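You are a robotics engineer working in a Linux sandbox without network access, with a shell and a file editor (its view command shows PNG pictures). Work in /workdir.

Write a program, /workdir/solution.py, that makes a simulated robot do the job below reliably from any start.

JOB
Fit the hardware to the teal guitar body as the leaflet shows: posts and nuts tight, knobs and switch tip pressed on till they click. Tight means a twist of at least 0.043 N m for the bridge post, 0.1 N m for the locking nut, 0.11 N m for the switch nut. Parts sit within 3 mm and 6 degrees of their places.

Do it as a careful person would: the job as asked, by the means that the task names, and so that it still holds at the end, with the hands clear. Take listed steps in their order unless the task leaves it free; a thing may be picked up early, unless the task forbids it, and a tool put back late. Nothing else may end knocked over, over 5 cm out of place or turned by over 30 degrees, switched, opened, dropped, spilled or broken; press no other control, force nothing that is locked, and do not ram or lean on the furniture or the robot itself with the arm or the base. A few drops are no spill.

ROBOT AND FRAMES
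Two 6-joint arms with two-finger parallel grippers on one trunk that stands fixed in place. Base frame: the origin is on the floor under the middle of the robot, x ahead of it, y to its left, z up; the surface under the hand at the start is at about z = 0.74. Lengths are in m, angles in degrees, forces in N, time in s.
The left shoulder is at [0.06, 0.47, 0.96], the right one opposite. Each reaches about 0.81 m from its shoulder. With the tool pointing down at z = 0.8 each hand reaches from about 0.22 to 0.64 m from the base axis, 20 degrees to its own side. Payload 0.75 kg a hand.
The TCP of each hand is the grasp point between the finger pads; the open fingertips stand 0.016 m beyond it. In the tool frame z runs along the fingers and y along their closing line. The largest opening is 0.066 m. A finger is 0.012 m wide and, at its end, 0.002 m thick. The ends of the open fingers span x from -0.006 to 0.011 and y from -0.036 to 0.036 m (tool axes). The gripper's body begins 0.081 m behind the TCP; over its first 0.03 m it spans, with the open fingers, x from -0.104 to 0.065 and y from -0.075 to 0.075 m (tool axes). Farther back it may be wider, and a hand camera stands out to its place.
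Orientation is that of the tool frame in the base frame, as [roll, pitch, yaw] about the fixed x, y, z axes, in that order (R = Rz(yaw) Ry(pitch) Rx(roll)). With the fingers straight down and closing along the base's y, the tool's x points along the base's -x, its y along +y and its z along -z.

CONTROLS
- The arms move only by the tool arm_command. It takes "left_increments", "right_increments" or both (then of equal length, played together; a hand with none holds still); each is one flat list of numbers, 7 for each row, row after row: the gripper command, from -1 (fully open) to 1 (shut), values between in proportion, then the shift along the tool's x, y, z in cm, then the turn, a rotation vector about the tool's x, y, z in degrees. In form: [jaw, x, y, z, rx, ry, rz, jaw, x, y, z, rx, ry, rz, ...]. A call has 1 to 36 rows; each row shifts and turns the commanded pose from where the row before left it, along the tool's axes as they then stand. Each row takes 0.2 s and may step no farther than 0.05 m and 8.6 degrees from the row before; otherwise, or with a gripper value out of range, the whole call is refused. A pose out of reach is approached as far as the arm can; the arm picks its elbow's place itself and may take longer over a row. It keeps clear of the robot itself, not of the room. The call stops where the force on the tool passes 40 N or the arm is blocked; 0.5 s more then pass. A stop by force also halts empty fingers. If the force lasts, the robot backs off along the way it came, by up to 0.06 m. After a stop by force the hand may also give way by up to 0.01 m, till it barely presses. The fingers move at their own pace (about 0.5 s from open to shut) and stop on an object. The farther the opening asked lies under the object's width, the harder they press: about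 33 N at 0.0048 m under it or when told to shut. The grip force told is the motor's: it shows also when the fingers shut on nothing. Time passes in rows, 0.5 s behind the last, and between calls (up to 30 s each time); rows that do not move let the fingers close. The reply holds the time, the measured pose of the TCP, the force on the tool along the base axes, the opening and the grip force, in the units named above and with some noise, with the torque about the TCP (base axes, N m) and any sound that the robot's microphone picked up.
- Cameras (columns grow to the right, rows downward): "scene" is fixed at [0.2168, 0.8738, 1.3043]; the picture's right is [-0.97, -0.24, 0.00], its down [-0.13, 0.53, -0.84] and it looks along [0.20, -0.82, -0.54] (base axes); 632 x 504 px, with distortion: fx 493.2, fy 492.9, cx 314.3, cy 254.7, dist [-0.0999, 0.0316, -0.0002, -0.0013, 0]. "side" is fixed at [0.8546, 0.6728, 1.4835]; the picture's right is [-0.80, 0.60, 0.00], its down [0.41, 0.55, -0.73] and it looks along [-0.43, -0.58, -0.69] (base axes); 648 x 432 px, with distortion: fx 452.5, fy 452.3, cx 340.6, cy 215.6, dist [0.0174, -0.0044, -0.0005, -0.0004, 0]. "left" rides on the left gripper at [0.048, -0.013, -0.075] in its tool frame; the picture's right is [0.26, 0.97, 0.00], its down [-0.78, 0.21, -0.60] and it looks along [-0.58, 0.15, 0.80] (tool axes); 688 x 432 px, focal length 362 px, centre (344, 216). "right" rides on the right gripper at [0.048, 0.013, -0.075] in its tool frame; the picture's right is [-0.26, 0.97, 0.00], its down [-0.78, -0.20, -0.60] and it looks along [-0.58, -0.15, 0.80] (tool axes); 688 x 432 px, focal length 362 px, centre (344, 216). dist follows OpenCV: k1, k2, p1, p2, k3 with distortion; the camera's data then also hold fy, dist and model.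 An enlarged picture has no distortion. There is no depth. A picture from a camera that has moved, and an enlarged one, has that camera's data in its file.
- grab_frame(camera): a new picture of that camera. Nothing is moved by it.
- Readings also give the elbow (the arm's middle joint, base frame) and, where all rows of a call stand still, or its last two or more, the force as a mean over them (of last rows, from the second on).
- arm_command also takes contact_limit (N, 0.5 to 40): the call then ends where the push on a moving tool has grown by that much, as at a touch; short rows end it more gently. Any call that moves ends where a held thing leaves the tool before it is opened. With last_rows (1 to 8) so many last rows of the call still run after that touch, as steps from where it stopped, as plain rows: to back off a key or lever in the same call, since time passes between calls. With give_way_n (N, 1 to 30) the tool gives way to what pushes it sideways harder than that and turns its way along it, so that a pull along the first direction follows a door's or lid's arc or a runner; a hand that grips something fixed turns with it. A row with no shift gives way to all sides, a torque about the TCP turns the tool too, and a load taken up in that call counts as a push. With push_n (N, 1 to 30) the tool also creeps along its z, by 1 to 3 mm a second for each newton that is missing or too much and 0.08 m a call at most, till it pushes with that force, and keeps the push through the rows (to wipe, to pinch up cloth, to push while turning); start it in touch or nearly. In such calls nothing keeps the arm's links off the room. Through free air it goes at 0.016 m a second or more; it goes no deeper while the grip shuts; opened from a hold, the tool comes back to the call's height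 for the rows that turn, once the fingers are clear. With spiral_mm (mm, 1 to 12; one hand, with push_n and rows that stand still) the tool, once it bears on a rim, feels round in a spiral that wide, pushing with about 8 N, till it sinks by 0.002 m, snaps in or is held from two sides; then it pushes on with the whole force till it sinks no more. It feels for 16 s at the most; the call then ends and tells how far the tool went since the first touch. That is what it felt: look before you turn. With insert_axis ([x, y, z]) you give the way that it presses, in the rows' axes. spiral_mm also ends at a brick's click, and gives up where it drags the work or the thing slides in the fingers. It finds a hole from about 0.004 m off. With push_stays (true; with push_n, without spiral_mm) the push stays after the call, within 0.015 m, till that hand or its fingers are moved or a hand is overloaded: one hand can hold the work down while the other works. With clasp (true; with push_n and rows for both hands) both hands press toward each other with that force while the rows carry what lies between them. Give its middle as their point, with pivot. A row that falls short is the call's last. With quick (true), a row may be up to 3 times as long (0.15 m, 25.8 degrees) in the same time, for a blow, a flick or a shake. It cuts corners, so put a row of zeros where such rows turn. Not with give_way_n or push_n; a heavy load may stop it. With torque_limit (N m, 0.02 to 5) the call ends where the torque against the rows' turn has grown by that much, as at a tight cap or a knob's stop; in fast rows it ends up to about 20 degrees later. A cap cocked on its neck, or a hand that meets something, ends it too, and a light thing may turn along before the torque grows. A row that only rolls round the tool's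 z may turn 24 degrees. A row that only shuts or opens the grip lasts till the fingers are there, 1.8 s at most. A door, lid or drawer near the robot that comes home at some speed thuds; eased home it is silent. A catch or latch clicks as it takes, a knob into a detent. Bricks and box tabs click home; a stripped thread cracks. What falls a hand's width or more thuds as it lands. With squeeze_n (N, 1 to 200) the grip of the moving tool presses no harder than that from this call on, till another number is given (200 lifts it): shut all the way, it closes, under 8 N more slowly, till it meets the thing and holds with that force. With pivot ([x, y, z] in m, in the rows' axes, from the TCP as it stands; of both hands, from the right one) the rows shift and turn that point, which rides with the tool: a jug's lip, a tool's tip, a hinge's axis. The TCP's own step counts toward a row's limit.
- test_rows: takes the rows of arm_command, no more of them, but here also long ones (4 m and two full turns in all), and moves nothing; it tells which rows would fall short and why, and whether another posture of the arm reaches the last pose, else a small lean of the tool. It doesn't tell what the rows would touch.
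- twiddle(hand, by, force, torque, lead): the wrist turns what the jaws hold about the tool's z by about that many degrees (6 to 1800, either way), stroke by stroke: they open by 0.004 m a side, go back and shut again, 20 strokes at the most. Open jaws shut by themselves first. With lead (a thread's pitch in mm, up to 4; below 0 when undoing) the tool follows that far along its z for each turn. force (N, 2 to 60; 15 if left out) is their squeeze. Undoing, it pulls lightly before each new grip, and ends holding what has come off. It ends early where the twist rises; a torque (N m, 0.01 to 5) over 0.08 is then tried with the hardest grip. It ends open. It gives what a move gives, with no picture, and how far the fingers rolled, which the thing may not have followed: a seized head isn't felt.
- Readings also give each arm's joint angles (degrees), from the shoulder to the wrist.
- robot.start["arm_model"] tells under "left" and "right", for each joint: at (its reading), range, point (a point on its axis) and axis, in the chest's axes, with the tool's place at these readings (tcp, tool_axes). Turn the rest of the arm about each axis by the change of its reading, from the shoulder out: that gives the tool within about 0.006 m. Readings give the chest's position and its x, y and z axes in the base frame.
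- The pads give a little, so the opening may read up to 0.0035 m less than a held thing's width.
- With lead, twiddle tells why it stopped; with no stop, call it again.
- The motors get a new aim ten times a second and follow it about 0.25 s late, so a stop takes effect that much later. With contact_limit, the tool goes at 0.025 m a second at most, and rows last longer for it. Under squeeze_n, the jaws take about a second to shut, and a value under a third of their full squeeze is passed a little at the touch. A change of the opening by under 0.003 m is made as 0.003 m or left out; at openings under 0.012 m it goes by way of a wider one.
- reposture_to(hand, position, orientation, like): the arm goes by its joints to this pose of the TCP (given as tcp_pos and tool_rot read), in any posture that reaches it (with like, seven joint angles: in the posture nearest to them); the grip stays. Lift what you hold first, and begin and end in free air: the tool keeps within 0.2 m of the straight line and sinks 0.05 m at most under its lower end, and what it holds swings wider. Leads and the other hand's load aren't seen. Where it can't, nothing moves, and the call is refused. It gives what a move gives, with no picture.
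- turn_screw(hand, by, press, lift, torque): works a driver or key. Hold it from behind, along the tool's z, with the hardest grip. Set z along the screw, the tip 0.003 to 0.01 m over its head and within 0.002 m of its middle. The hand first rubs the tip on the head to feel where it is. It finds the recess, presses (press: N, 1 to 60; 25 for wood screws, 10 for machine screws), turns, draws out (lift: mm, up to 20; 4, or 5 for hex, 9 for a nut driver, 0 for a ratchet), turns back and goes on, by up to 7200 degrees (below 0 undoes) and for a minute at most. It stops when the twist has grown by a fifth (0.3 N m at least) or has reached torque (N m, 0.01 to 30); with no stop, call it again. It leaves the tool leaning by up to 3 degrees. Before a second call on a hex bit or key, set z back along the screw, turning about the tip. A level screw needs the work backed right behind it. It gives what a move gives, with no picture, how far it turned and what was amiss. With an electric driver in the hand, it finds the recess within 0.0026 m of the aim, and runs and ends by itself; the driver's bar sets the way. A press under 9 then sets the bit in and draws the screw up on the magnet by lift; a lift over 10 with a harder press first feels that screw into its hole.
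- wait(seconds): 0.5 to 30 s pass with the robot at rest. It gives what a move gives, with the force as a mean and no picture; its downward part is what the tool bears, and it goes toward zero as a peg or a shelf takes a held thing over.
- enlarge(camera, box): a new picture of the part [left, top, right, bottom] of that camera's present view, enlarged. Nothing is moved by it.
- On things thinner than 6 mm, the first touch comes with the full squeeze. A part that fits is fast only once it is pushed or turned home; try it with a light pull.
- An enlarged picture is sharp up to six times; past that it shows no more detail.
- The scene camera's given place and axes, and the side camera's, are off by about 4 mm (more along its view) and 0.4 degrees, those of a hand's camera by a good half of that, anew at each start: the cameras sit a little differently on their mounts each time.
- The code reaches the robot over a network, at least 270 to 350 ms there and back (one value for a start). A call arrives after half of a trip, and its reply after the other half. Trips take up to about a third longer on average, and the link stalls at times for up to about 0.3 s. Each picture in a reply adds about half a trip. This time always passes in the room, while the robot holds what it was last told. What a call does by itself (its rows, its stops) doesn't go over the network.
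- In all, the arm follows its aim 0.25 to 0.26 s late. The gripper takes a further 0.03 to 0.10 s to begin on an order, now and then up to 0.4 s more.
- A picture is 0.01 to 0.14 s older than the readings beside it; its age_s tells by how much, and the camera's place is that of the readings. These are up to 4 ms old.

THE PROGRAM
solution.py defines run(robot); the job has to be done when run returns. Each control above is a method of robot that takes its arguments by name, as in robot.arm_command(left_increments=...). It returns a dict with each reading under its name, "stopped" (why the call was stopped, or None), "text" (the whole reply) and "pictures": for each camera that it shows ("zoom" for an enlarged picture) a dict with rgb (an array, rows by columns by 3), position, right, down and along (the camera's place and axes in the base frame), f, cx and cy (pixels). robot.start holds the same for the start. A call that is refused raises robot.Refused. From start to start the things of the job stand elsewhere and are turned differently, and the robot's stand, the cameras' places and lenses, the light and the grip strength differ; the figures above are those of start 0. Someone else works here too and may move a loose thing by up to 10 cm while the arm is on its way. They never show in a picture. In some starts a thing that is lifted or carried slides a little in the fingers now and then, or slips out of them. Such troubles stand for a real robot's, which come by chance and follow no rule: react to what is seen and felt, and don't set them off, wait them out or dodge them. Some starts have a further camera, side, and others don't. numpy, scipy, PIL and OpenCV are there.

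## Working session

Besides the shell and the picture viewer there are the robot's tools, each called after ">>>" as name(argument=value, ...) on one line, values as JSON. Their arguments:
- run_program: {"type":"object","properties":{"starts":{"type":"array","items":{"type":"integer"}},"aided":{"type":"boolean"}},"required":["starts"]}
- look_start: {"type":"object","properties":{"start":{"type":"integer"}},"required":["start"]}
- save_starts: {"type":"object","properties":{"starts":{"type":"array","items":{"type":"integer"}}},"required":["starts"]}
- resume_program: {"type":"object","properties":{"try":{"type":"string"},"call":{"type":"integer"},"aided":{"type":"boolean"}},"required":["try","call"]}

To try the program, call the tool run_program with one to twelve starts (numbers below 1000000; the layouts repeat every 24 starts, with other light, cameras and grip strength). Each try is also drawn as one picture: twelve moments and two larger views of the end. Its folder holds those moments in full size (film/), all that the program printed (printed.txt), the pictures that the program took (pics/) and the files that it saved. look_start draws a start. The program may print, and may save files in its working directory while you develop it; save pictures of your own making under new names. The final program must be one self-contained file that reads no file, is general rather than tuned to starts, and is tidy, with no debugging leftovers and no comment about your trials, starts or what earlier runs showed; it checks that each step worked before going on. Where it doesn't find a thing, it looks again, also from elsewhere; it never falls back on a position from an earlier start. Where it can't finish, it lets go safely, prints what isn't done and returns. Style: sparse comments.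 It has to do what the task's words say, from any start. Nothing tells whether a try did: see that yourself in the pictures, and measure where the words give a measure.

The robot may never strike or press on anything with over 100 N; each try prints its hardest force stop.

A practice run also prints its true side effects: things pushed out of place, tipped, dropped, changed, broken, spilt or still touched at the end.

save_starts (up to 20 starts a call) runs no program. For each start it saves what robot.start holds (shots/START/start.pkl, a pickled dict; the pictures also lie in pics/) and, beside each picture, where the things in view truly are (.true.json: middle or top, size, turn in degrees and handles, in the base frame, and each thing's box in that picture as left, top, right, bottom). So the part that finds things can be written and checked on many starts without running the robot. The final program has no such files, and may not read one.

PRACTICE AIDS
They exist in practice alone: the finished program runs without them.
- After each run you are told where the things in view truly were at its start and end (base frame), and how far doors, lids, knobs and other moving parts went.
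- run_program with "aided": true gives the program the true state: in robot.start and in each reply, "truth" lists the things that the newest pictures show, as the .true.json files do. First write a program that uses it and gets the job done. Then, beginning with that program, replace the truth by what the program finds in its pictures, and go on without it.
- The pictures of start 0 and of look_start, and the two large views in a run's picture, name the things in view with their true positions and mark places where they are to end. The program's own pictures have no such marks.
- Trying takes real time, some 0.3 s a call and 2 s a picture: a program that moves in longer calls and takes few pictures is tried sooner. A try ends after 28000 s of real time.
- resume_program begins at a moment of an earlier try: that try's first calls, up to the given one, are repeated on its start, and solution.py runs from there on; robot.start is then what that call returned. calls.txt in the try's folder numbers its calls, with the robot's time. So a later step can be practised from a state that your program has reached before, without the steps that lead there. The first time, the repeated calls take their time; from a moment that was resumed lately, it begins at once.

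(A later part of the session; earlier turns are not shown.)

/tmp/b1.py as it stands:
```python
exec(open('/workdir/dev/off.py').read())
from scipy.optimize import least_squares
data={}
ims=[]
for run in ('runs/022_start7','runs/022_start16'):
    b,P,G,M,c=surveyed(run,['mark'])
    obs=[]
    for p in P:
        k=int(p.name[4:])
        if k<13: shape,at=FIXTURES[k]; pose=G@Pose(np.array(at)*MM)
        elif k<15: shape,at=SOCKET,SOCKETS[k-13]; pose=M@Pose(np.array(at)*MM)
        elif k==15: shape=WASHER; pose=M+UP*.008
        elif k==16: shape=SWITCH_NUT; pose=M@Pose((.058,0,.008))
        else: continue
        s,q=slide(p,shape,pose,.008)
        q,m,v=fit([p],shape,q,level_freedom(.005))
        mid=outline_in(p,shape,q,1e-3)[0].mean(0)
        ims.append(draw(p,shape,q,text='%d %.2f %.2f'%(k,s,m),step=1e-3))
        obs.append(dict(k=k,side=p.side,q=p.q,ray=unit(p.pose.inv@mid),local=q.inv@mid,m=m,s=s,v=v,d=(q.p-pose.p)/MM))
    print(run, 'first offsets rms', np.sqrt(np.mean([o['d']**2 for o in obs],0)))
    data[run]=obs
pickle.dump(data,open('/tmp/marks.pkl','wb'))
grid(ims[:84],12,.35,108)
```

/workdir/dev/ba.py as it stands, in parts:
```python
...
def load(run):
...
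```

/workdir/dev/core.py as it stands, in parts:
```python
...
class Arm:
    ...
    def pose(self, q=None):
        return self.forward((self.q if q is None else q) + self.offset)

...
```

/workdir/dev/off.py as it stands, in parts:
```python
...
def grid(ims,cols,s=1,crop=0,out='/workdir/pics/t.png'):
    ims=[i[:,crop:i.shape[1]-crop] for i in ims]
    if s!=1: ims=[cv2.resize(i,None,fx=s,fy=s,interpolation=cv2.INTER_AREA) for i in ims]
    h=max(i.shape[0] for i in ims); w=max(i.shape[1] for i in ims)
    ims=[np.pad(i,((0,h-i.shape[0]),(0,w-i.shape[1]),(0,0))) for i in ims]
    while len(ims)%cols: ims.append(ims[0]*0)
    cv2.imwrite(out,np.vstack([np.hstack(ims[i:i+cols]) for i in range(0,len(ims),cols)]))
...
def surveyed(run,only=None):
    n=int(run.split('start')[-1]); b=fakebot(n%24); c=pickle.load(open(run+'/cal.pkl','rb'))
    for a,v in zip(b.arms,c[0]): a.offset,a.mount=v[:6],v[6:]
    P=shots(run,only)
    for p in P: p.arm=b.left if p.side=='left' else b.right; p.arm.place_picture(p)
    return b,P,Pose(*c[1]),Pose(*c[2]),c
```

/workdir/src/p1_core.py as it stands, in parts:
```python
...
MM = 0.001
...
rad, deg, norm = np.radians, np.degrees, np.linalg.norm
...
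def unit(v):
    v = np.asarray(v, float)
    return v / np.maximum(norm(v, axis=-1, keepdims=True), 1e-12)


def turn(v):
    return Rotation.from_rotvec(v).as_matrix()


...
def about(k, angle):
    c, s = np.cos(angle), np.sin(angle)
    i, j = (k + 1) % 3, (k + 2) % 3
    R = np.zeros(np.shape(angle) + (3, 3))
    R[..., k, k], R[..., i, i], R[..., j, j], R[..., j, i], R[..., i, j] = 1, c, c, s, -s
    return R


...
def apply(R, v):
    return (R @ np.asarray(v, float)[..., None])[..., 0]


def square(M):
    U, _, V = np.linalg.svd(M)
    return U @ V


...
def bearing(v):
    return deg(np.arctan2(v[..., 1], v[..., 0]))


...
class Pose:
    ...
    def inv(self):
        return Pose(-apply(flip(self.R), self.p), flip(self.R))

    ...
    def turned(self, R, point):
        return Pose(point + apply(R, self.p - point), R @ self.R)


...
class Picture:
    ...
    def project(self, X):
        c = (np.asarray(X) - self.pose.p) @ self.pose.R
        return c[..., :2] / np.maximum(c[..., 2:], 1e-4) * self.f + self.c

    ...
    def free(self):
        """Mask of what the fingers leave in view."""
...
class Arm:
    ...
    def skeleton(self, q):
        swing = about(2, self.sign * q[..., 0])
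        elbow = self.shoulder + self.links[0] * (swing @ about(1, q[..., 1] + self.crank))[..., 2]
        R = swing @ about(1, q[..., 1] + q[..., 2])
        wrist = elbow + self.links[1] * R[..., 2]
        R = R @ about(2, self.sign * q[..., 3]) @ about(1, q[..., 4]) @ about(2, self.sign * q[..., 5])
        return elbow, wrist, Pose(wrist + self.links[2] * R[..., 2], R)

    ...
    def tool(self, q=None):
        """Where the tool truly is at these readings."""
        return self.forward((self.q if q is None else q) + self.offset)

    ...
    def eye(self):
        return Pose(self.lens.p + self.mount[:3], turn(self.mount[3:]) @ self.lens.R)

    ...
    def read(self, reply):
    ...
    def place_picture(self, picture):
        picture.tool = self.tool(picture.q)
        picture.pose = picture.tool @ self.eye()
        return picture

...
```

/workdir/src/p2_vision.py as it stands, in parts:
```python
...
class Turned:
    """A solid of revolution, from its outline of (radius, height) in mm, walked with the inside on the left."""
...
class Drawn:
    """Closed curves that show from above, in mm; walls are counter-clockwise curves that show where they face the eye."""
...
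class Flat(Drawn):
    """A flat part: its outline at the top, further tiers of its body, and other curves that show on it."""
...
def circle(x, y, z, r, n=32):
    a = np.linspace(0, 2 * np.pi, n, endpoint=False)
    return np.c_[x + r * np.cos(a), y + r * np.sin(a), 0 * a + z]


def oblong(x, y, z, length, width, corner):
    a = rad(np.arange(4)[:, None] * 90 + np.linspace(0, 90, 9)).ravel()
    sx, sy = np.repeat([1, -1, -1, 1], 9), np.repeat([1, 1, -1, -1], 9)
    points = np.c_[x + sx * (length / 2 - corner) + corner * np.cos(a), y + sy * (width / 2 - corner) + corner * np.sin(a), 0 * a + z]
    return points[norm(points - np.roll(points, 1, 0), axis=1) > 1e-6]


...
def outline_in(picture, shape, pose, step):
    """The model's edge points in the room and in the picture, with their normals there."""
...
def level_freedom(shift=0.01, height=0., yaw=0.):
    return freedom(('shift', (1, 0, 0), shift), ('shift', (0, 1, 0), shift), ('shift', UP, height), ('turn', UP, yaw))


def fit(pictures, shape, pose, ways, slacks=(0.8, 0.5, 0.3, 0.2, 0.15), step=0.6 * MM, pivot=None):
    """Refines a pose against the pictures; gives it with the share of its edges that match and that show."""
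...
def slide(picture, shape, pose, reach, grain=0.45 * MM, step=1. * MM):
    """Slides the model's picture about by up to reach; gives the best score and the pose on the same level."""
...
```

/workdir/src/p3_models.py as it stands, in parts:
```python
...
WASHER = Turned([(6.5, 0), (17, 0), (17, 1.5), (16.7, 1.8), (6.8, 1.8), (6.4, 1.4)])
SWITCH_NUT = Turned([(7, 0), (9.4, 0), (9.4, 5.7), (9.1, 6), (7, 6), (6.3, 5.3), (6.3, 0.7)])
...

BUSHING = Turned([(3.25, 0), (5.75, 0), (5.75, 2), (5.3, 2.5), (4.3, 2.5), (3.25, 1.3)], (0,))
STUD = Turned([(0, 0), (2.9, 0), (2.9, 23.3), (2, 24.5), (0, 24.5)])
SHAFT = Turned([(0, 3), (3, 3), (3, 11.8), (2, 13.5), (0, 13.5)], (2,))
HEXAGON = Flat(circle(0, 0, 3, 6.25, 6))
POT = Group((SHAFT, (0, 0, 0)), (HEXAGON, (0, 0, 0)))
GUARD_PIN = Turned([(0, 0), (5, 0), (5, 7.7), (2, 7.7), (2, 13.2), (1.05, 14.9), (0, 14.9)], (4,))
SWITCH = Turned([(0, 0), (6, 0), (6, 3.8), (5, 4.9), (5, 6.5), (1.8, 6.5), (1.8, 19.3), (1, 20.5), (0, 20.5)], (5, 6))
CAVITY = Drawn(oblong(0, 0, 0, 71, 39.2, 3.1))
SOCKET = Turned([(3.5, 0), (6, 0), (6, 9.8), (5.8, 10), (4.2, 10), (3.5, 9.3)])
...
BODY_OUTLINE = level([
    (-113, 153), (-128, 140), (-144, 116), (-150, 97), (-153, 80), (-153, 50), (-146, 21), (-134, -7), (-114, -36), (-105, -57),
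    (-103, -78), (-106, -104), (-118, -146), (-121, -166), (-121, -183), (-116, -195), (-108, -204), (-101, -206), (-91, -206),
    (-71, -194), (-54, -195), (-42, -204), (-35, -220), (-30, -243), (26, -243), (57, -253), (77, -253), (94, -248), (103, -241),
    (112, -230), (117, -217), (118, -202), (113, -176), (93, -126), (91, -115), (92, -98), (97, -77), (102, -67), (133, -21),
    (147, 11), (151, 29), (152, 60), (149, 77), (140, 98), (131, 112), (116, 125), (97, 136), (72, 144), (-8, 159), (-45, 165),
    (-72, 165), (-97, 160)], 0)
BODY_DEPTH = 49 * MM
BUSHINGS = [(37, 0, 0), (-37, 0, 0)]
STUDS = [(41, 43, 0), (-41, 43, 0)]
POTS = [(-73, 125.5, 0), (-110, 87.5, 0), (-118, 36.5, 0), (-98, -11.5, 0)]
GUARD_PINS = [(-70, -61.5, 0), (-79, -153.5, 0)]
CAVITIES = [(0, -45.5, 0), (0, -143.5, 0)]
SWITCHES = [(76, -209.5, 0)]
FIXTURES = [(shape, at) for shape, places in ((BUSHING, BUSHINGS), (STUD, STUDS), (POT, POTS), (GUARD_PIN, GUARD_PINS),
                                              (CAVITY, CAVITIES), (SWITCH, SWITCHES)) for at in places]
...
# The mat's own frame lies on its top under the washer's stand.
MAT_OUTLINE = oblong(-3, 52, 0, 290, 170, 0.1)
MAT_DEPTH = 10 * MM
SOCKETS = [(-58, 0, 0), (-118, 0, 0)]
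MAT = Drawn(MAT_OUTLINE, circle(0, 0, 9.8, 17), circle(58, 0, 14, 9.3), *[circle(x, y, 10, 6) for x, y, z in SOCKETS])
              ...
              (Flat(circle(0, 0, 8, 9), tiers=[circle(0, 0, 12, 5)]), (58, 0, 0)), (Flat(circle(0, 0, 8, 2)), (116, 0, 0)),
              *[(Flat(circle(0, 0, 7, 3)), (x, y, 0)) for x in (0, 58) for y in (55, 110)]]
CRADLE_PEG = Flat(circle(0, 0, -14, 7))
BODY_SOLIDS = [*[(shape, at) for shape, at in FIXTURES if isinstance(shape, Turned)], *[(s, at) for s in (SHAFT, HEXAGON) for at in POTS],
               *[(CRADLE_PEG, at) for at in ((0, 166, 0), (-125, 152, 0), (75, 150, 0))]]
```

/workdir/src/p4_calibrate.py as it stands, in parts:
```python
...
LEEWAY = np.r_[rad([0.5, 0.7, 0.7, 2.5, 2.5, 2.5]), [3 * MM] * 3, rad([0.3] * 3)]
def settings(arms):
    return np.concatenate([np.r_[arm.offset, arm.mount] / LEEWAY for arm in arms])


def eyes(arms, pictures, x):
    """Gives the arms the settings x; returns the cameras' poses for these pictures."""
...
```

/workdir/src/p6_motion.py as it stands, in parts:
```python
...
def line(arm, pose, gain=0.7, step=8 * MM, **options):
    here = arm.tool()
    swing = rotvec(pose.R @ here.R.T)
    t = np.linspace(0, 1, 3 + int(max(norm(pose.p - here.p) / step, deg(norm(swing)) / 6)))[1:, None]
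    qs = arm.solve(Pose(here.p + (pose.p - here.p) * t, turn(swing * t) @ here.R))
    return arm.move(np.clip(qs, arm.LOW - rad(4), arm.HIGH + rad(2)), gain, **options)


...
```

View /workdir/pics/t.png

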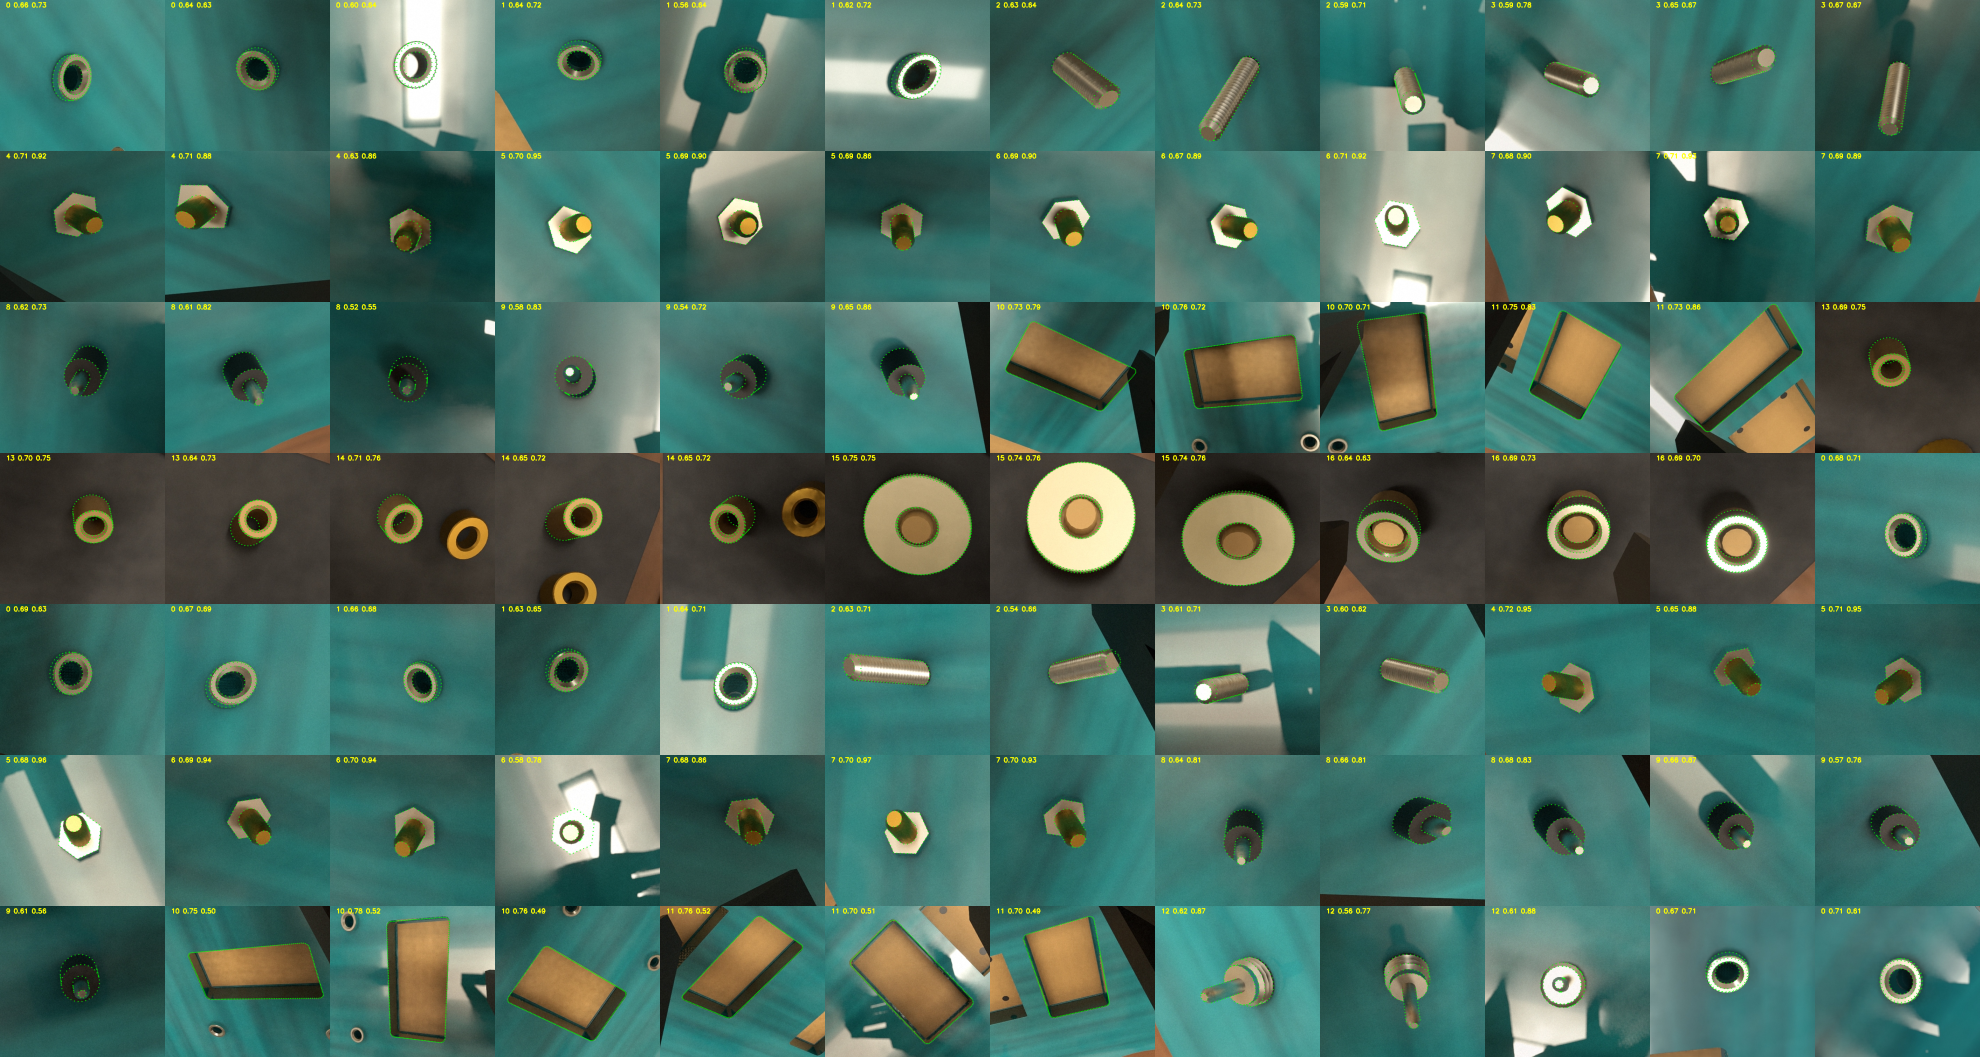

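```bash
cd /workdir && cat > /tmp/b2.py <<'E'
exec(open('/workdir/dev/off.py').read())
from scipy.optimize import least_squares
data=pickle.load(open('/tmp/marks.pkl','rb'))
def model(run,extra=False,free=True):
    b,P,G,M,c=surveyed(run,['none']); obs=data[run]
    x0,H=c[3]; L=np.linalg.cholesky(H).T
    at=np.array([a for s,a in FIXTURES]+list(SOCKETS)+[(0,0,8),(58,0,8)])*MM
    K=np.array([o['k'] for o in obs]); Q=np.array([o['q'] for o in obs]); rays=np.array([o['ray'] for o in obs]); loc=np.array([o['local'] for o in obs]); right=np.array([o['side']=='right' for o in obs])
    def res(x,raw=False):
        out=np.zeros((len(obs),3))
        g=G.turned(turn(x[27:30]*.01),G.p)+x[24:27]*MM; m=M.turned(about(2,x[33]*.01),M.p)+x[30:33]*MM
        A=at+x[34:85].reshape(-1,3)*MM
        X=np.where((K<13)[:,None],g@(A[K]+loc),m@(A[K]+loc))
        for i,(arm,v) in enumerate(zip(b.arms,x[:24].reshape(2,12)*LEEWAY)):
            arm.offset,arm.mount=v[:6],v[6:]; own=right==bool(i)
            q=Q[own].copy(); e=x[85:].reshape(2,-1)[i]
            el,wr,t=arm.skeleton(q)
            r=lambda a,b_:norm((a-b_)[:,:2],axis=1)
            q[:,1]+=rad(e[0])*(r(wr,arm.shoulder)-.4)/.2; q[:,2]+=rad(e[1])*(r(wr,el)-.25)/.1; q[:,4]+=rad(e[2])*np.sin(q[:,1]+q[:,2]+q[:,4])
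            q[:,3]+=rad(e[3])*t.R[:,2,1]
            cam=arm.tool(q)@arm.eye()
            cam=cam+e[4:7]*MM
            d=cam.inv@X[own]; d=d-rays[own]*np.sum(d*rays[own],1)[:,None]
            out[own]=apply(cam.R,d)/MM
        if raw: return out
        return np.r_[out.ravel()/.3, L@(x[:24]-x0)*.5, x[27:29]/.001 if not extra else x[27:29]/.3, x[34:85]/(1 if free else .01), x[85:]/(np.tile([.5,.5,.5,.5,2,2,2],2) if extra else .001), (G.p[2]+x[26]*MM-.789)/.001]
    x=np.r_[settings(b.arms),np.zeros(61+14)]
    s=least_squares(res,x,loss='soft_l1'); r=res(s.x,True)
    print(run,'extra',extra,'free',free,'rms L %.2f R %.2f max %.2f'%(np.sqrt(np.mean(norm(r[~right],axis=1)**2)),np.sqrt(np.mean(norm(r[right],axis=1)**2)),norm(r,axis=1).max()))
    v=s.x[:24].reshape(2,12)*LEEWAY; print(np.c_[deg(v[:,:6]),v[:,6:9]/MM,deg(v[:,9:])]); print('body',s.x[24:30],'mat',s.x[30:34],'extra',s.x[85:])
    return s.x[34:85].reshape(-1,3),r,K
D=[]
for run in data:
    model(run,False,False)
    d,r,K=model(run); D.append(d)
    d,r,K=model(run,True); D.append(d)
print(np.c_[np.arange(17),np.hstack(D)])
E
OMP_NUM_THREADS=1 python /tmp/b2.py
```

```text
runs/022_start7 extra False free False rms L 0.72 R 0.65 max 2.14
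[[ 0.36  0.07  0.08  0.33 -0.05 -1.44  1.83  0.52 -1.04  0.1  -0.15  0.01]
 [-0.21  0.3  -0.19 -0.63  2.42 -2.01 -3.1   0.57  0.47 -0.29 -0.08  0.02]]
body [-2.24  0.71  0.2  -0.   -0.    0.36] mat [-3.32 -3.56  0.05  0.37] extra [ 0.  0.  0. -0. -0. -0. -0. -0. -0. -0. -0.  0.  0.  0.]
runs/022_start7 extra False free True rms L 0.17 R 0.20 max 0.44
[[ 0.29 -0.23  0.32  0.35 -0.15 -1.53  2.    0.52  0.13  0.09 -0.2  -0.01]
 [-0.23  0.06  0.09 -0.65  2.17 -2.01 -2.94  0.68  1.67 -0.23 -0.16  0.01]]
body [-1.79  1.02  0.48 -0.   -0.    0.36] mat [-3.1  -3.13  0.26  0.45] extra [-0. -0.  0. -0. -0. -0. -0. -0. -0. -0. -0.  0.  0.  0.]
runs/022_start7 extra True free True rms L 0.18 R 0.20 max 0.52
[[ 0.24 -0.12  0.3   0.35 -0.24 -1.58  1.95  0.59  0.71  0.12 -0.19 -0.02]
 [-0.25  0.19  0.04 -0.66  2.17 -2.02 -3.    0.63  1.86 -0.25 -0.16  0.01]]
body [-1.43  1.01  0.03 -0.03 -0.18  0.37] mat [-2.95 -2.97 -0.25  0.59] extra [-0.04  0.01  0.15 -0.06 -0.19 -0.23  0.8  -0.05  0.05  0.04 -0.11  0.19  0.23  0.33]
runs/022_start16 extra False free False rms L 0.73 R 0.63 max 1.91
[[ 0.99  0.52 -0.53 -1.76  0.01 -0.04 -0.73  1.88 -0.2  -0.   -0.03 -0.07]
 [-1.93 -0.18  0.14  4.54  1.76 -2.2  -0.29  0.06 -1.94  0.21  0.11  0.01]]
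body [-1.29  0.27  0.26 -0.   -0.   -0.01] mat [-2.52 -2.97 -0.67 -0.23] extra [ 0.  0.  0. -0. -0.  0. -0. -0.  0.  0.  0.  0. -0.  0.]
runs/022_start16 extra False free True rms L 0.22 R 0.22 max 0.56
[[ 1.09  0.54 -0.51 -1.88 -0.09  0.05 -1.08  1.9  -0.13  0.04  0.05 -0.07]
 [-1.93 -0.15  0.2   4.5   1.75 -2.17  0.07 -0.   -2.1   0.18  0.01  0.02]]
body [-1.44 -0.22 -0.24 -0.   -0.   -0.19] mat [-2.22 -3.42 -0.76 -0.22] extra [ 0.  0. -0. -0. -0.  0. -0.  0.  0.  0. -0.  0. -0.  0.]
runs/022_start16 extra True free True rms L 0.16 R 0.13 max 0.36
[[ 1.03  0.47 -0.5  -1.88 -0.12  0.2  -1.01  1.48  0.04 -0.1   0.06 -0.04]
 [-1.71 -0.32  0.28  4.48  1.51 -2.07  0.23  0.21 -0.81  0.23 -0.04  0.  ]]
body [-1.62  1.17  0.06 -0.26 -0.14  0.09] mat [-2.66 -1.66 -0.86  0.04] extra [-0.07  0.03 -0.06 -0.07 -0.91  1.25 -0.34  0.06 -0.01  0.15  0.03  0.91 -1.25  0.4 ]
[[ 0.   -0.07 -0.38  0.66 -0.09 -0.34  0.39 -0.02 -0.32  0.06  0.05 -0.37  0.13]
 [ 1.    0.03 -0.13  0.38 -0.02 -0.11  0.47  0.09 -0.21  0.34  0.02 -0.15  0.37]
 [ 2.    0.1   0.61  0.57  0.04  0.55  0.44 -0.03  0.55 -0.1   0.03  0.57  0.08]
 [ 3.    0.13  0.79  0.39  0.18  0.78  0.39  0.09  0.77 -0.1   0.04  0.8   0.24]
 [ 4.   -0.98  0.44 -0.34 -1.04  0.44 -0.33 -0.75  0.13 -0.93 -0.84  0.36 -0.42]
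 [ 5.    0.16  0.5  -0.53  0.2   0.42 -0.37  0.22  0.18 -0.71  0.11  0.48 -0.21]
 [ 6.    0.11  0.52 -0.69  0.18  0.52 -0.54  0.16  0.31 -0.57  0.09  0.58 -0.44]
 [ 7.    0.01  0.62 -1.01  0.1   0.63 -0.71  0.13  0.36 -0.65  0.05  0.46 -0.66]
 [ 8.    0.01 -0.81  0.48  0.04 -0.8   0.41  0.07 -0.57  0.53  0.07 -0.64  0.24]
 [ 9.    0.85 -0.71 -0.15  0.87 -0.75 -0.16  0.96 -0.29  0.66  0.9  -0.62  0.22]
 [10.   -0.13 -0.81  0.04 -0.2  -0.8  -0.01 -0.11 -0.8  -0.04 -0.12 -0.79 -0.11]
 [11.   -0.22 -0.81 -0.41 -0.2  -0.86 -0.59 -0.32 -0.51  0.07 -0.33 -0.85 -0.12]
 [12.   -0.08 -0.02  0.61 -0.16  0.06  0.21 -0.4   0.34  1.14 -0.05  0.01  0.63]
 [13.   -0.44 -0.01 -0.09 -0.4  -0.03 -0.04 -0.25  0.07  0.09 -0.36  0.04 -0.08]
 [14.    1.59  0.   -0.02  1.65  0.02  0.    1.78 -0.07  0.3   1.63 -0.07  0.12]
 [15.   -0.33 -0.06  0.14 -0.35 -0.05  0.1  -0.26  0.04 -0.03 -0.26  0.05  0.06]
 [16.   -0.13  0.07 -0.02 -0.16  0.07 -0.06 -0.41 -0.04 -0.36 -0.27 -0.03 -0.1 ]]
```

```bash
cd /workdir && python - <<'E'
s=open('src/p3_models.py').read()
rep={
"BUSHING = Turned([(3.25, 0), (5.75, 0), (5.75, 2), (5.3, 2.5), (4.3, 2.5), (3.25, 1.3)], (0,))":"BUSHING = Turned([(3.25, 0), (5.75, 0), (5.75, 2.5), (5.3, 3), (4.3, 3), (3.25, 1.8)], (0,))",
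"STUD = Turned([(0, 0), (2.9, 0), (2.9, 23.3), (2, 24.5), (0, 24.5)])":"STUD = Turned([(0, 0), (2.9, 0), (2.9, 23.8), (2, 25), (0, 25)])",
"SHAFT = Turned([(0, 3), (3, 3), (3, 11.8), (2, 13.5), (0, 13.5)], (2,))":"SHAFT = Turned([(0, 2.5), (3, 2.5), (3, 11.3), (2, 13), (0, 13)], (2,))",
"HEXAGON = Flat(circle(0, 0, 3, 6.25, 6))":"HEXAGON = Flat(circle(0, 0, 2.5, 6.25, 6))",
"GUARD_PIN = Turned([(0, 0), (5, 0), (5, 7.7), (2, 7.7), (2, 13.2), (1.05, 14.9), (0, 14.9)], (4,))":"GUARD_PIN = Turned([(0, 0), (5, 0), (5, 8), (2, 8), (2, 13.5), (1.05, 15.2), (0, 15.2)], (4,))",
"SWITCH = Turned([(0, 0), (6, 0), (6, 3.8), (5, 4.9), (5, 6.5), (1.8, 6.5), (1.8, 19.3), (1, 20.5), (0, 20.5)], (5, 6))":"SWITCH = Turned([(0, 0), (6, 0), (6, 4.4), (5, 5.5), (5, 7), (1.8, 7), (1.8, 19.8), (1, 21), (0, 21)], (5, 6))",
"STUDS = [(41, 43, 0), (-41, 43, 0)]":"STUDS = [(41, 44, 0), (-41, 44, 0)]",
"POTS = [(-73, 125.5, 0), (-110, 87.5, 0), (-118, 36.5, 0), (-98, -11.5, 0)]":"POTS = [(-74, 126, 0), (-110, 88, 0), (-118, 37, 0), (-98, -11, 0)]",
"GUARD_PINS = [(-70, -61.5, 0), (-79, -153.5, 0)]":"GUARD_PINS = [(-70, -62, 0), (-78, -154, 0)]",
"CAVITIES = [(0, -45.5, 0), (0, -143.5, 0)]":"CAVITIES = [(0, -46, 0), (0, -144, 0)]",
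"SWITCHES = [(76, -209.5, 0)]":"SWITCHES = [(76, -209, 0)]",
"SOCKETS = [(-58, 0, 0), (-118, 0, 0)]":"SOCKETS = [(-58, 0, 0), (-116, 0, 0)]",
}
for a,b in rep.items():
    assert a in s,a
    s=s.replace(a,b)
open('src/p3_models.py','w').write(s)
E
OMP_NUM_THREADS=1 python /tmp/b1.py; OMP_NUM_THREADS=1 python /tmp/b2.py
```

```text
runs/022_start7 first offsets rms [1.54 1.37 0.  ]
runs/022_start16 first offsets rms [1.48 1.43 0.  ]
runs/022_start7 extra False free False rms L 0.22 R 0.28 max 0.56
[[ 0.29 -0.21  0.28  0.35 -0.13 -1.5   1.98  0.54 -0.09  0.12 -0.19 -0.01]
 [-0.23  0.1   0.01 -0.65  2.24 -2.01 -3.03  0.64  1.54 -0.25 -0.15  0.01]]
body [-1.74  0.78  0.57  0.   -0.    0.21] mat [-3.34 -3.13  0.43  0.5 ] extra [-0. -0.  0. -0. -0. -0. -0. -0. -0. -0. -0.  0.  0.  0.]
runs/022_start7 extra False free True rms L 0.18 R 0.20 max 0.42
[[ 0.29 -0.25  0.33  0.36 -0.16 -1.53  2.    0.51  0.18  0.09 -0.2  -0.01]
 [-0.23  0.08  0.07 -0.65  2.19 -2.01 -2.94  0.68  1.66 -0.23 -0.16  0.01]]
body [-1.74  0.78  0.42  0.   -0.    0.23] mat [-3.43 -3.09  0.26  0.46] extra [-0. -0.  0. -0. -0. -0. -0. -0. -0. -0. -0.  0.  0. -0.]
runs/022_start7 extra True free True rms L 0.18 R 0.21 max 0.47
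[[ 0.25 -0.15  0.32  0.35 -0.25 -1.57  1.96  0.56  0.76  0.11 -0.19 -0.02]
 [-0.26  0.17  0.04 -0.67  2.17 -2.03 -3.    0.63  1.85 -0.24 -0.15  0.01]]
body [-1.39  0.68  0.02  0.03 -0.06  0.23] mat [-3.2  -3.01 -0.23  0.57] extra [-0.05  0.01  0.15 -0.08 -0.14 -0.19  0.72 -0.01  0.01  0.03 -0.12  0.14  0.19  0.44]
runs/022_start16 extra False free False rms L 0.27 R 0.31 max 0.58
[[ 1.02  0.42 -0.43 -1.87 -0.12  0.03 -1.14  1.9  -0.07  0.03  0.09 -0.07]
 [-1.93 -0.26  0.29  4.48  1.63 -2.22  0.21 -0.16 -1.79  0.13  0.    0.03]]
body [-0.92 -0.07  0.03 -0.    0.   -0.25] mat [-2.35 -2.84 -0.45 -0.12] extra [ 0.  0. -0. -0. -0.  0.  0.  0.  0.  0. -0.  0. -0. -0.]
runs/022_start16 extra False free True rms L 0.21 R 0.23 max 0.52
[[ 1.09  0.52 -0.5  -1.89 -0.11  0.06 -1.12  1.9  -0.14  0.04  0.08 -0.07]
 [-1.93 -0.16  0.21  4.49  1.75 -2.17  0.09 -0.03 -2.09  0.17  0.    0.02]]
body [-1.36 -0.47 -0.29 -0.   -0.   -0.34] mat [-2.48 -3.36 -0.73 -0.21] extra [ 0.  0. -0. -0. -0.  0. -0.  0.  0.  0. -0.  0. -0.  0.]
runs/022_start16 extra True free True rms L 0.15 R 0.13 max 0.32
[[ 1.04  0.45 -0.49 -1.89 -0.13  0.21 -1.03  1.47  0.05 -0.1   0.07 -0.04]
 [-1.72 -0.34  0.29  4.47  1.5  -2.06  0.25  0.18 -0.81  0.22 -0.04  0.  ]]
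body [-1.54  0.85  0.05 -0.17 -0.02 -0.07] mat [-2.89 -1.68 -0.78  0.03] extra [-0.06  0.02 -0.06 -0.07 -0.85  1.29 -0.32  0.06 -0.01  0.15  0.02  0.85 -1.29  0.44]
[[ 0.   -0.14 -0.07  0.34 -0.16 -0.03  0.15 -0.06 -0.01 -0.27  0.03 -0.07 -0.14]
 [ 1.   -0.01  0.08  0.01 -0.05  0.12  0.09  0.06 -0.02  0.02 -0.    0.04  0.03]
 [ 2.    0.05 -0.06  0.17 -0.01 -0.09  0.12 -0.13 -0.11 -0.48 -0.06 -0.08 -0.27]
 [ 3.    0.05 -0.02 -0.02  0.1  -0.02 -0.06 -0.01 -0.03 -0.5  -0.06  0.02 -0.21]
 [ 4.   -0.2   0.14  0.15 -0.24  0.16 -0.01 -0.01 -0.17 -0.43 -0.08  0.07 -0.11]
 [ 5.    0.    0.14 -0.04  0.05  0.07 -0.07  0.06 -0.19 -0.21 -0.06  0.12  0.11]
 [ 6.    0.02  0.13 -0.19  0.1   0.13 -0.2   0.06 -0.08 -0.05 -0.01  0.18 -0.07]
 [ 7.   -0.    0.25 -0.45  0.08  0.25 -0.26  0.12 -0.02 -0.12  0.04  0.08 -0.2 ]
 [ 8.    0.09 -0.16  0.35  0.11 -0.15  0.27  0.13  0.05  0.41  0.13 -0.01  0.11]
 [ 9.    0.07 -0.08 -0.26  0.08 -0.13 -0.2   0.17  0.3   0.54  0.1  -0.02  0.19]
 [10.   -0.08 -0.07  0.13 -0.14 -0.06  0.14 -0.12 -0.07  0.02 -0.12 -0.06  0.03]
 [11.   -0.04 -0.08 -0.3  -0.01 -0.14 -0.3  -0.11  0.18  0.1  -0.1  -0.14  0.06]
 [12.    0.19 -0.18  0.21  0.1  -0.12  0.03 -0.16  0.18  0.69  0.21 -0.13  0.47]
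 [13.   -0.12 -0.01 -0.1  -0.1  -0.03 -0.06  0.02  0.07  0.07 -0.06  0.04 -0.09]
 [14.   -0.06  0.   -0.03 -0.02  0.01 -0.02  0.09 -0.06  0.27 -0.03 -0.07  0.09]
 [15.   -0.01 -0.06  0.13 -0.04 -0.05  0.1   0.02  0.04 -0.02  0.05  0.05  0.07]
 [16.    0.2   0.07  0.    0.16  0.07 -0.01 -0.13 -0.05 -0.32  0.04 -0.03 -0.06]]
```

```bash
cd /workdir && cat >> src/p4_calibrate.py <<'E'


def sighting(picture, shape, at, pose):
    """The ray to a fixture that stands at a known place of a thing, with the point of the thing that it meets."""
    place = pose @ Pose(np.array(at) * MM)
    found, match, shown = fit([picture], shape, slide(picture, shape, place, 0.012)[1], level_freedom(0.005, 0.002))
    if match > 0.5 and shown > 0.6:
        middle = outline_in(picture, shape, found, MM)[0].mean(0)
        return unit(picture.pose.inv @ middle), found.inv @ middle + np.array(at) * MM


def calibrate_finely(arms, pictures, sightings, poses, prior):
    """Refines the calibration and the level poses of things from sightings of (thing, ray, point); returns poses and miss."""
    x0, knowledge = prior
    things, rays, points = map(np.array, zip(*sightings))
    root = 0.5 * np.linalg.cholesky(knowledge).T

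    def placed(x):
        return [pose.turned(about(2, 0.03 * y[3]), pose.p) + y[:3] * (0.01, 0.01, 0.001) for pose, y in zip(poses, x[24:].reshape(-1, 4))]

    def misses(x):
        X = np.array([pose @ points for pose in placed(x)])[things, np.arange(len(things))]
        return np.cross(eyes(arms, pictures, x[:24]).inv @ X, rays) / (0.3 * MM)

    def residual(x):
        return np.r_[(misses(x) * trust).ravel(), root @ (x[:24] - x0), x[24:]]

    x = np.r_[settings(arms), np.zeros(4 * len(poses))]
    for leeway in (20, 8, 4, 2, 2):
        trust = 1 / (1 + (norm(misses(x), axis=1, keepdims=True) / leeway) ** 2) ** 0.75
        r = residual(x)
        J = np.array([residual(x + 1e-3 * way) - r for way in np.eye(len(x))]).T / 1e-3
        x = x - np.linalg.lstsq(J, r, rcond=None)[0]
    return placed(x), np.median(norm(misses(x), axis=1)) * 0.3 * MM
E
python - <<'E'
s=open('/workdir/src/p3_models.py').read()
s=s.replace("CRADLE_PEG =","MAT_MARKS = [*[(SOCKET, at) for at in SOCKETS], (WASHER, (0, 0, 8)), (SWITCH_NUT, (58, 0, 8))]\nCRADLE_PEG =")
open('/workdir/src/p3_models.py','w').write(s)
E
cat >> dev/off.py <<'E'
def finely(run,use=None):
    b,P,G,M,c=surveyed(run); S=[];Q=[]
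    for p in P:
        if p.name.startswith('mark') and int(p.name[4:])<17:
            k=int(p.name[4:]); t=int(k>=13); s=sighting(p,*(FIXTURES+MAT_MARKS)[k],(G,M)[t])
            if s: S.append((t,*s)); Q.append(p)
    (G,M),miss=calibrate_finely(b.arms,Q,S,(G,M),c[3]); print('miss',miss/MM,len(S))
    for p in P: p.arm.place_picture(p)
    return b,P,G,M,c,S,Q
def plan_view(P,pose,z,x=(-200,200),y=(-280,200),k=2,n=5):
    xs=np.arange(*x,1/k); ys=np.arange(y[1],y[0],-1/k); X=pose@(np.dstack([*np.meshgrid(xs,ys),np.full((len(ys),len(xs)),z)])*MM)
    A=[];W=[]
    for p in P:
        uv=p.project(X).astype(np.float32); ok=cv2.remap(p.free(),uv,None,cv2.INTER_NEAREST)>0
        if ok.any(): A.append(cv2.remap(p.rgb[:,:,::-1],uv,None,cv2.INTER_LINEAR)); W.append((ok*unit(p.pose.p-X)[...,2]).astype(np.float32))
    A=np.array(A); o=np.argsort(-np.array(W),0)[:n]
    im=np.median(np.take_along_axis(A,o[...,None],0),0); im=np.uint8(np.clip(255*(im/255)**.6,0,255)).copy()
    for v in range(x[0],x[1],20): u=int((v-x[0])*k); cv2.line(im,(u,0),(u,8),(0,255,0)); cv2.putText(im,str(v),(u-12,20),0,.33,(0,255,0))
    for v in range(y[0],y[1],20): u=int((y[1]-v)*k); cv2.line(im,(0,u),(8,u),(0,255,0)); cv2.putText(im,str(v),(10,u+4),0,.33,(0,255,0))
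    return im
E
cat > /tmp/b3.py <<'E'
exec(open('/workdir/dev/off.py').read())
ims=[]
for run in ('runs/022_start7','runs/022_start16'):
    b,P,G,M,c,S,Q=finely(run); W=[p for p in P if p.name=='wide']
    print(G.p,bearing(G.R[:,0]),M.p,bearing(M.R[:,0]))
    for sh,po in ((Drawn(MAT_OUTLINE),M),(Drawn(BODY_OUTLINE),G)):
        q,m,v=fit(W,sh,po,level_freedom(.005,.002,1),(3,2,1.4,1,.7,.5),1.5*MM); print(po.inv@q.p/MM,bearing((po.inv@q).R[:,0]),m)
    ims.append(np.vstack([plan_view(W,G,-20),plan_view(W,M,4,y=(-60,160))]))
    # subsample test
    rng=np.random.default_rng(0)
    for n in (4,6,8):
        errs=[]
        for t in range(6):
            keepi=[]
            for side in('left','right'):
                calls=sorted({tuple(np.round(p.q,2)) for p in Q if p.side==side}); ch=[calls[i] for i in rng.choice(len(calls),n,replace=False)]
                keepi+=[i for i,p in enumerate(Q) if tuple(np.round(p.q,2)) in ch]
            (g,m),miss=calibrate_finely(b.arms,[Q[i] for i in keepi],[S[i] for i in keepi],(G,M),c[3])
            rest=[i for i in range(len(Q)) if i not in keepi and S[i][0]==0]
            e=[norm(np.cross((Q[i].arm.tool(Q[i].q)@Q[i].arm.eye()).inv@(g@S[i][2]),S[i][1])) for i in rest]
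            errs.append((np.sqrt(np.mean(np.square(e)))/MM,max(e)/MM,len(keepi)))
        print(n,np.mean(errs,0),np.max(errs,0))
grid(ims,2)
E
OMP_NUM_THREADS=1 python /tmp/b3.py
```

```text
miss 0.2016217028176741 82
[0.49 0.07 0.79] -0.3973177103595828 [0.48 0.31 0.75] -0.38944155472251946
[ 3.1   4.16 -0.54] 0.03240901478717869 0.596341912991678
[ 1.35 -0.25  0.25] 0.03452382645139127 0.5382564913484263
4 [ 0.6   1.22 14.5 ] [ 0.68  1.47 17.  ]
6 [ 0.57  1.13 19.67] [ 0.71  1.38 26.  ]
8 [ 0.55  1.13 28.67] [ 0.68  1.27 33.  ]
miss 0.2508061537104328 82
[0.49 0.07 0.79] -0.5301341842939777 [0.49 0.31 0.75] -0.5250113789436829
[ 3.13  3.45 -1.03] 0.04011300748173613 0.5282578494667755
[ 1.08 -1.02 -0.2 ] 0.18305565784950772 0.5430557148487993
4 [ 0.68  1.33 14.5 ] [ 0.73  1.39 17.  ]
6 [ 0.64  1.32 21.5 ] [ 0.68  1.49 23.  ]
8 [ 0.62  1.24 31.17] [ 0.69  1.5  35.  ]
```

View /workdir/pics/t.png

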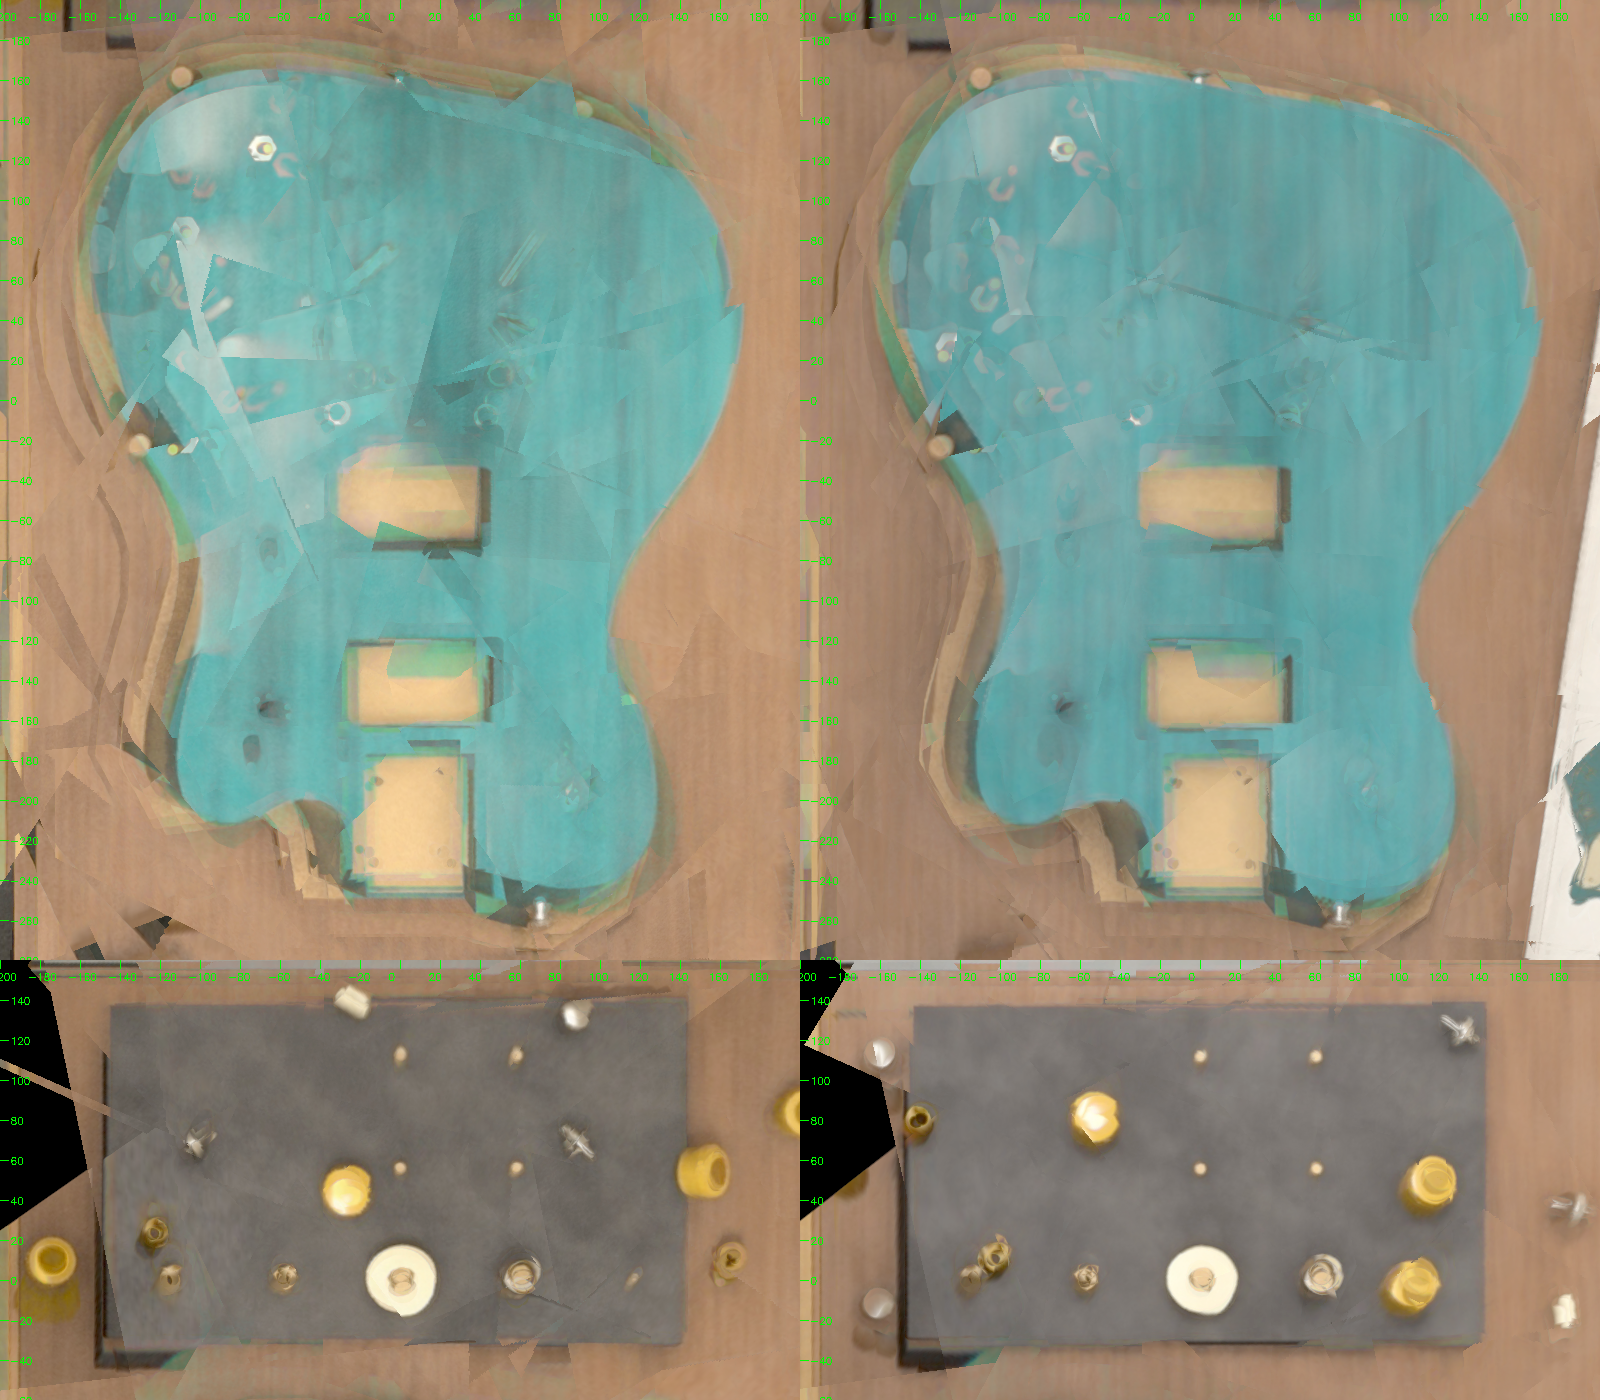

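```bash
cd /workdir && python - <<'E'
s=open('src/p3_models.py').read()
rep={"oblong(-3, 52, 0, 290, 170, 0.1)":"oblong(0, 56, 0, 290, 170, 0.1)","for y in (55, 110)":"for y in (56, 112)",
"(-72, 165), (-97, 160)], 0)":"(-72, 165), (-97, 160)], 0) + (1.2, -0.6, 0)",
"CRADLE_PEG = Flat(circle(0, 0, -14, 7))":"CRADLE_PEG = Flat(circle(0, 0, -16, 7))",
"((0, 166, 0), (-125, 152, 0), (75, 150, 0))":"((0, 162, 0), (-110, 162, 0), (91, 146, 0), (-131, -22, 0), (70, -256, 0))"}
for a,b in rep.items():
    assert a in s,a
    s=s.replace(a,b)
open('src/p3_models.py','w').write(s)
E
cat > /tmp/b4.py <<'E'
exec(open('/workdir/dev/off.py').read())
for run in ('runs/022_start7','runs/022_start16'):
    b,P,G,M,c,S,Q=finely(run)
    x0,H=c[3]
    for k in (1,.2,.04,0.005):
      prior=(x0,4*(H*k/4+np.eye(24)))
      rng=np.random.default_rng(0); out=[]
      for n in (4,8,12):
        errs=[]
        for t in range(6):
            keepi=[]
            for side in('left','right'):
                calls=sorted({tuple(np.round(p.q,2)) for p in Q if p.side==side}); ch=[calls[i] for i in rng.choice(len(calls),min(n,len(calls)-2),replace=False)]
                keepi+=[i for i,p in enumerate(Q) if tuple(np.round(p.q,2)) in ch]
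            (g,m),miss=calibrate_finely(b.arms,[Q[i] for i in keepi],[S[i] for i in keepi],(G,M),prior)
            rest=[i for i in range(len(Q)) if i not in keepi and S[i][0]==0]
            e=[norm(np.cross((Q[i].arm.tool(Q[i].q)@Q[i].arm.eye()).inv@(g@S[i][2]),S[i][1])) for i in rest]
            errs.append((np.sqrt(np.mean(np.square(e)))/MM,max(e)/MM,len(keepi)))
        out.append(np.mean(errs,0))
      (g,m),miss=calibrate_finely(b.arms,Q,S,(G,M),prior)
      print(k,*out,'all %.2f'%(miss/MM),[a.mount[:3]/MM for a in b.arms])
E
OMP_NUM_THREADS=1 python /tmp/b4.py
```

```text
miss 0.2016217028176741 82
1 [ 0.59  1.2  14.5 ] [ 0.49  0.99 29.67] [ 0.42  0.88 44.67] all 0.20 [array([1.81, 0.58, 0.54]), array([-3.09,  0.67,  1.93])]
0.2 [ 0.6   1.24 14.5 ] [ 0.47  1.01 29.67] [ 0.35  0.72 44.67] all 0.16 [array([ 1.97,  0.64, -0.03]), array([-2.97,  0.47,  1.52])]
0.04 [ 0.57  1.16 14.5 ] [ 0.46  1.02 29.67] [ 0.34  0.71 44.67] all 0.16 [array([ 2.01,  0.7 , -0.25]), array([-2.96,  0.38,  1.35])]
0.005 [ 0.57  1.26 14.5 ] [ 0.47  1.05 29.67] [ 0.34  0.71 44.67] all 0.16 [array([ 2.01,  0.73, -0.31]), array([-2.96,  0.36,  1.31])]
miss 0.2508061537104328 82
1 [ 0.68  1.32 14.5 ] [ 0.65  1.38 32.  ] [ 0.57  1.01 46.17] all 0.25 [array([-1.18,  1.9 ,  0.34]), array([ 0.23, -0.02, -1.18])]
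0.2 [ 0.67  1.4  14.5 ] [ 0.59  1.28 32.  ] [ 0.5   0.91 46.17] all 0.24 [array([-1.12,  1.85, -0.08]), array([ 0.19, -0.22, -1.87])]
0.04 [ 0.73  1.6  14.5 ] [ 0.57  1.26 32.  ] [ 0.48  0.97 46.17] all 0.23 [array([-1.09,  1.8 , -0.2 ]), array([ 0.1 , -0.34, -2.27])]
0.005 [ 0.87  1.89 14.5 ] [ 0.58  1.3  32.  ] [ 0.48  0.99 46.17] all 0.23 [array([-1.08,  1.78, -0.22]), array([ 0.06, -0.39, -2.4 ])]
```

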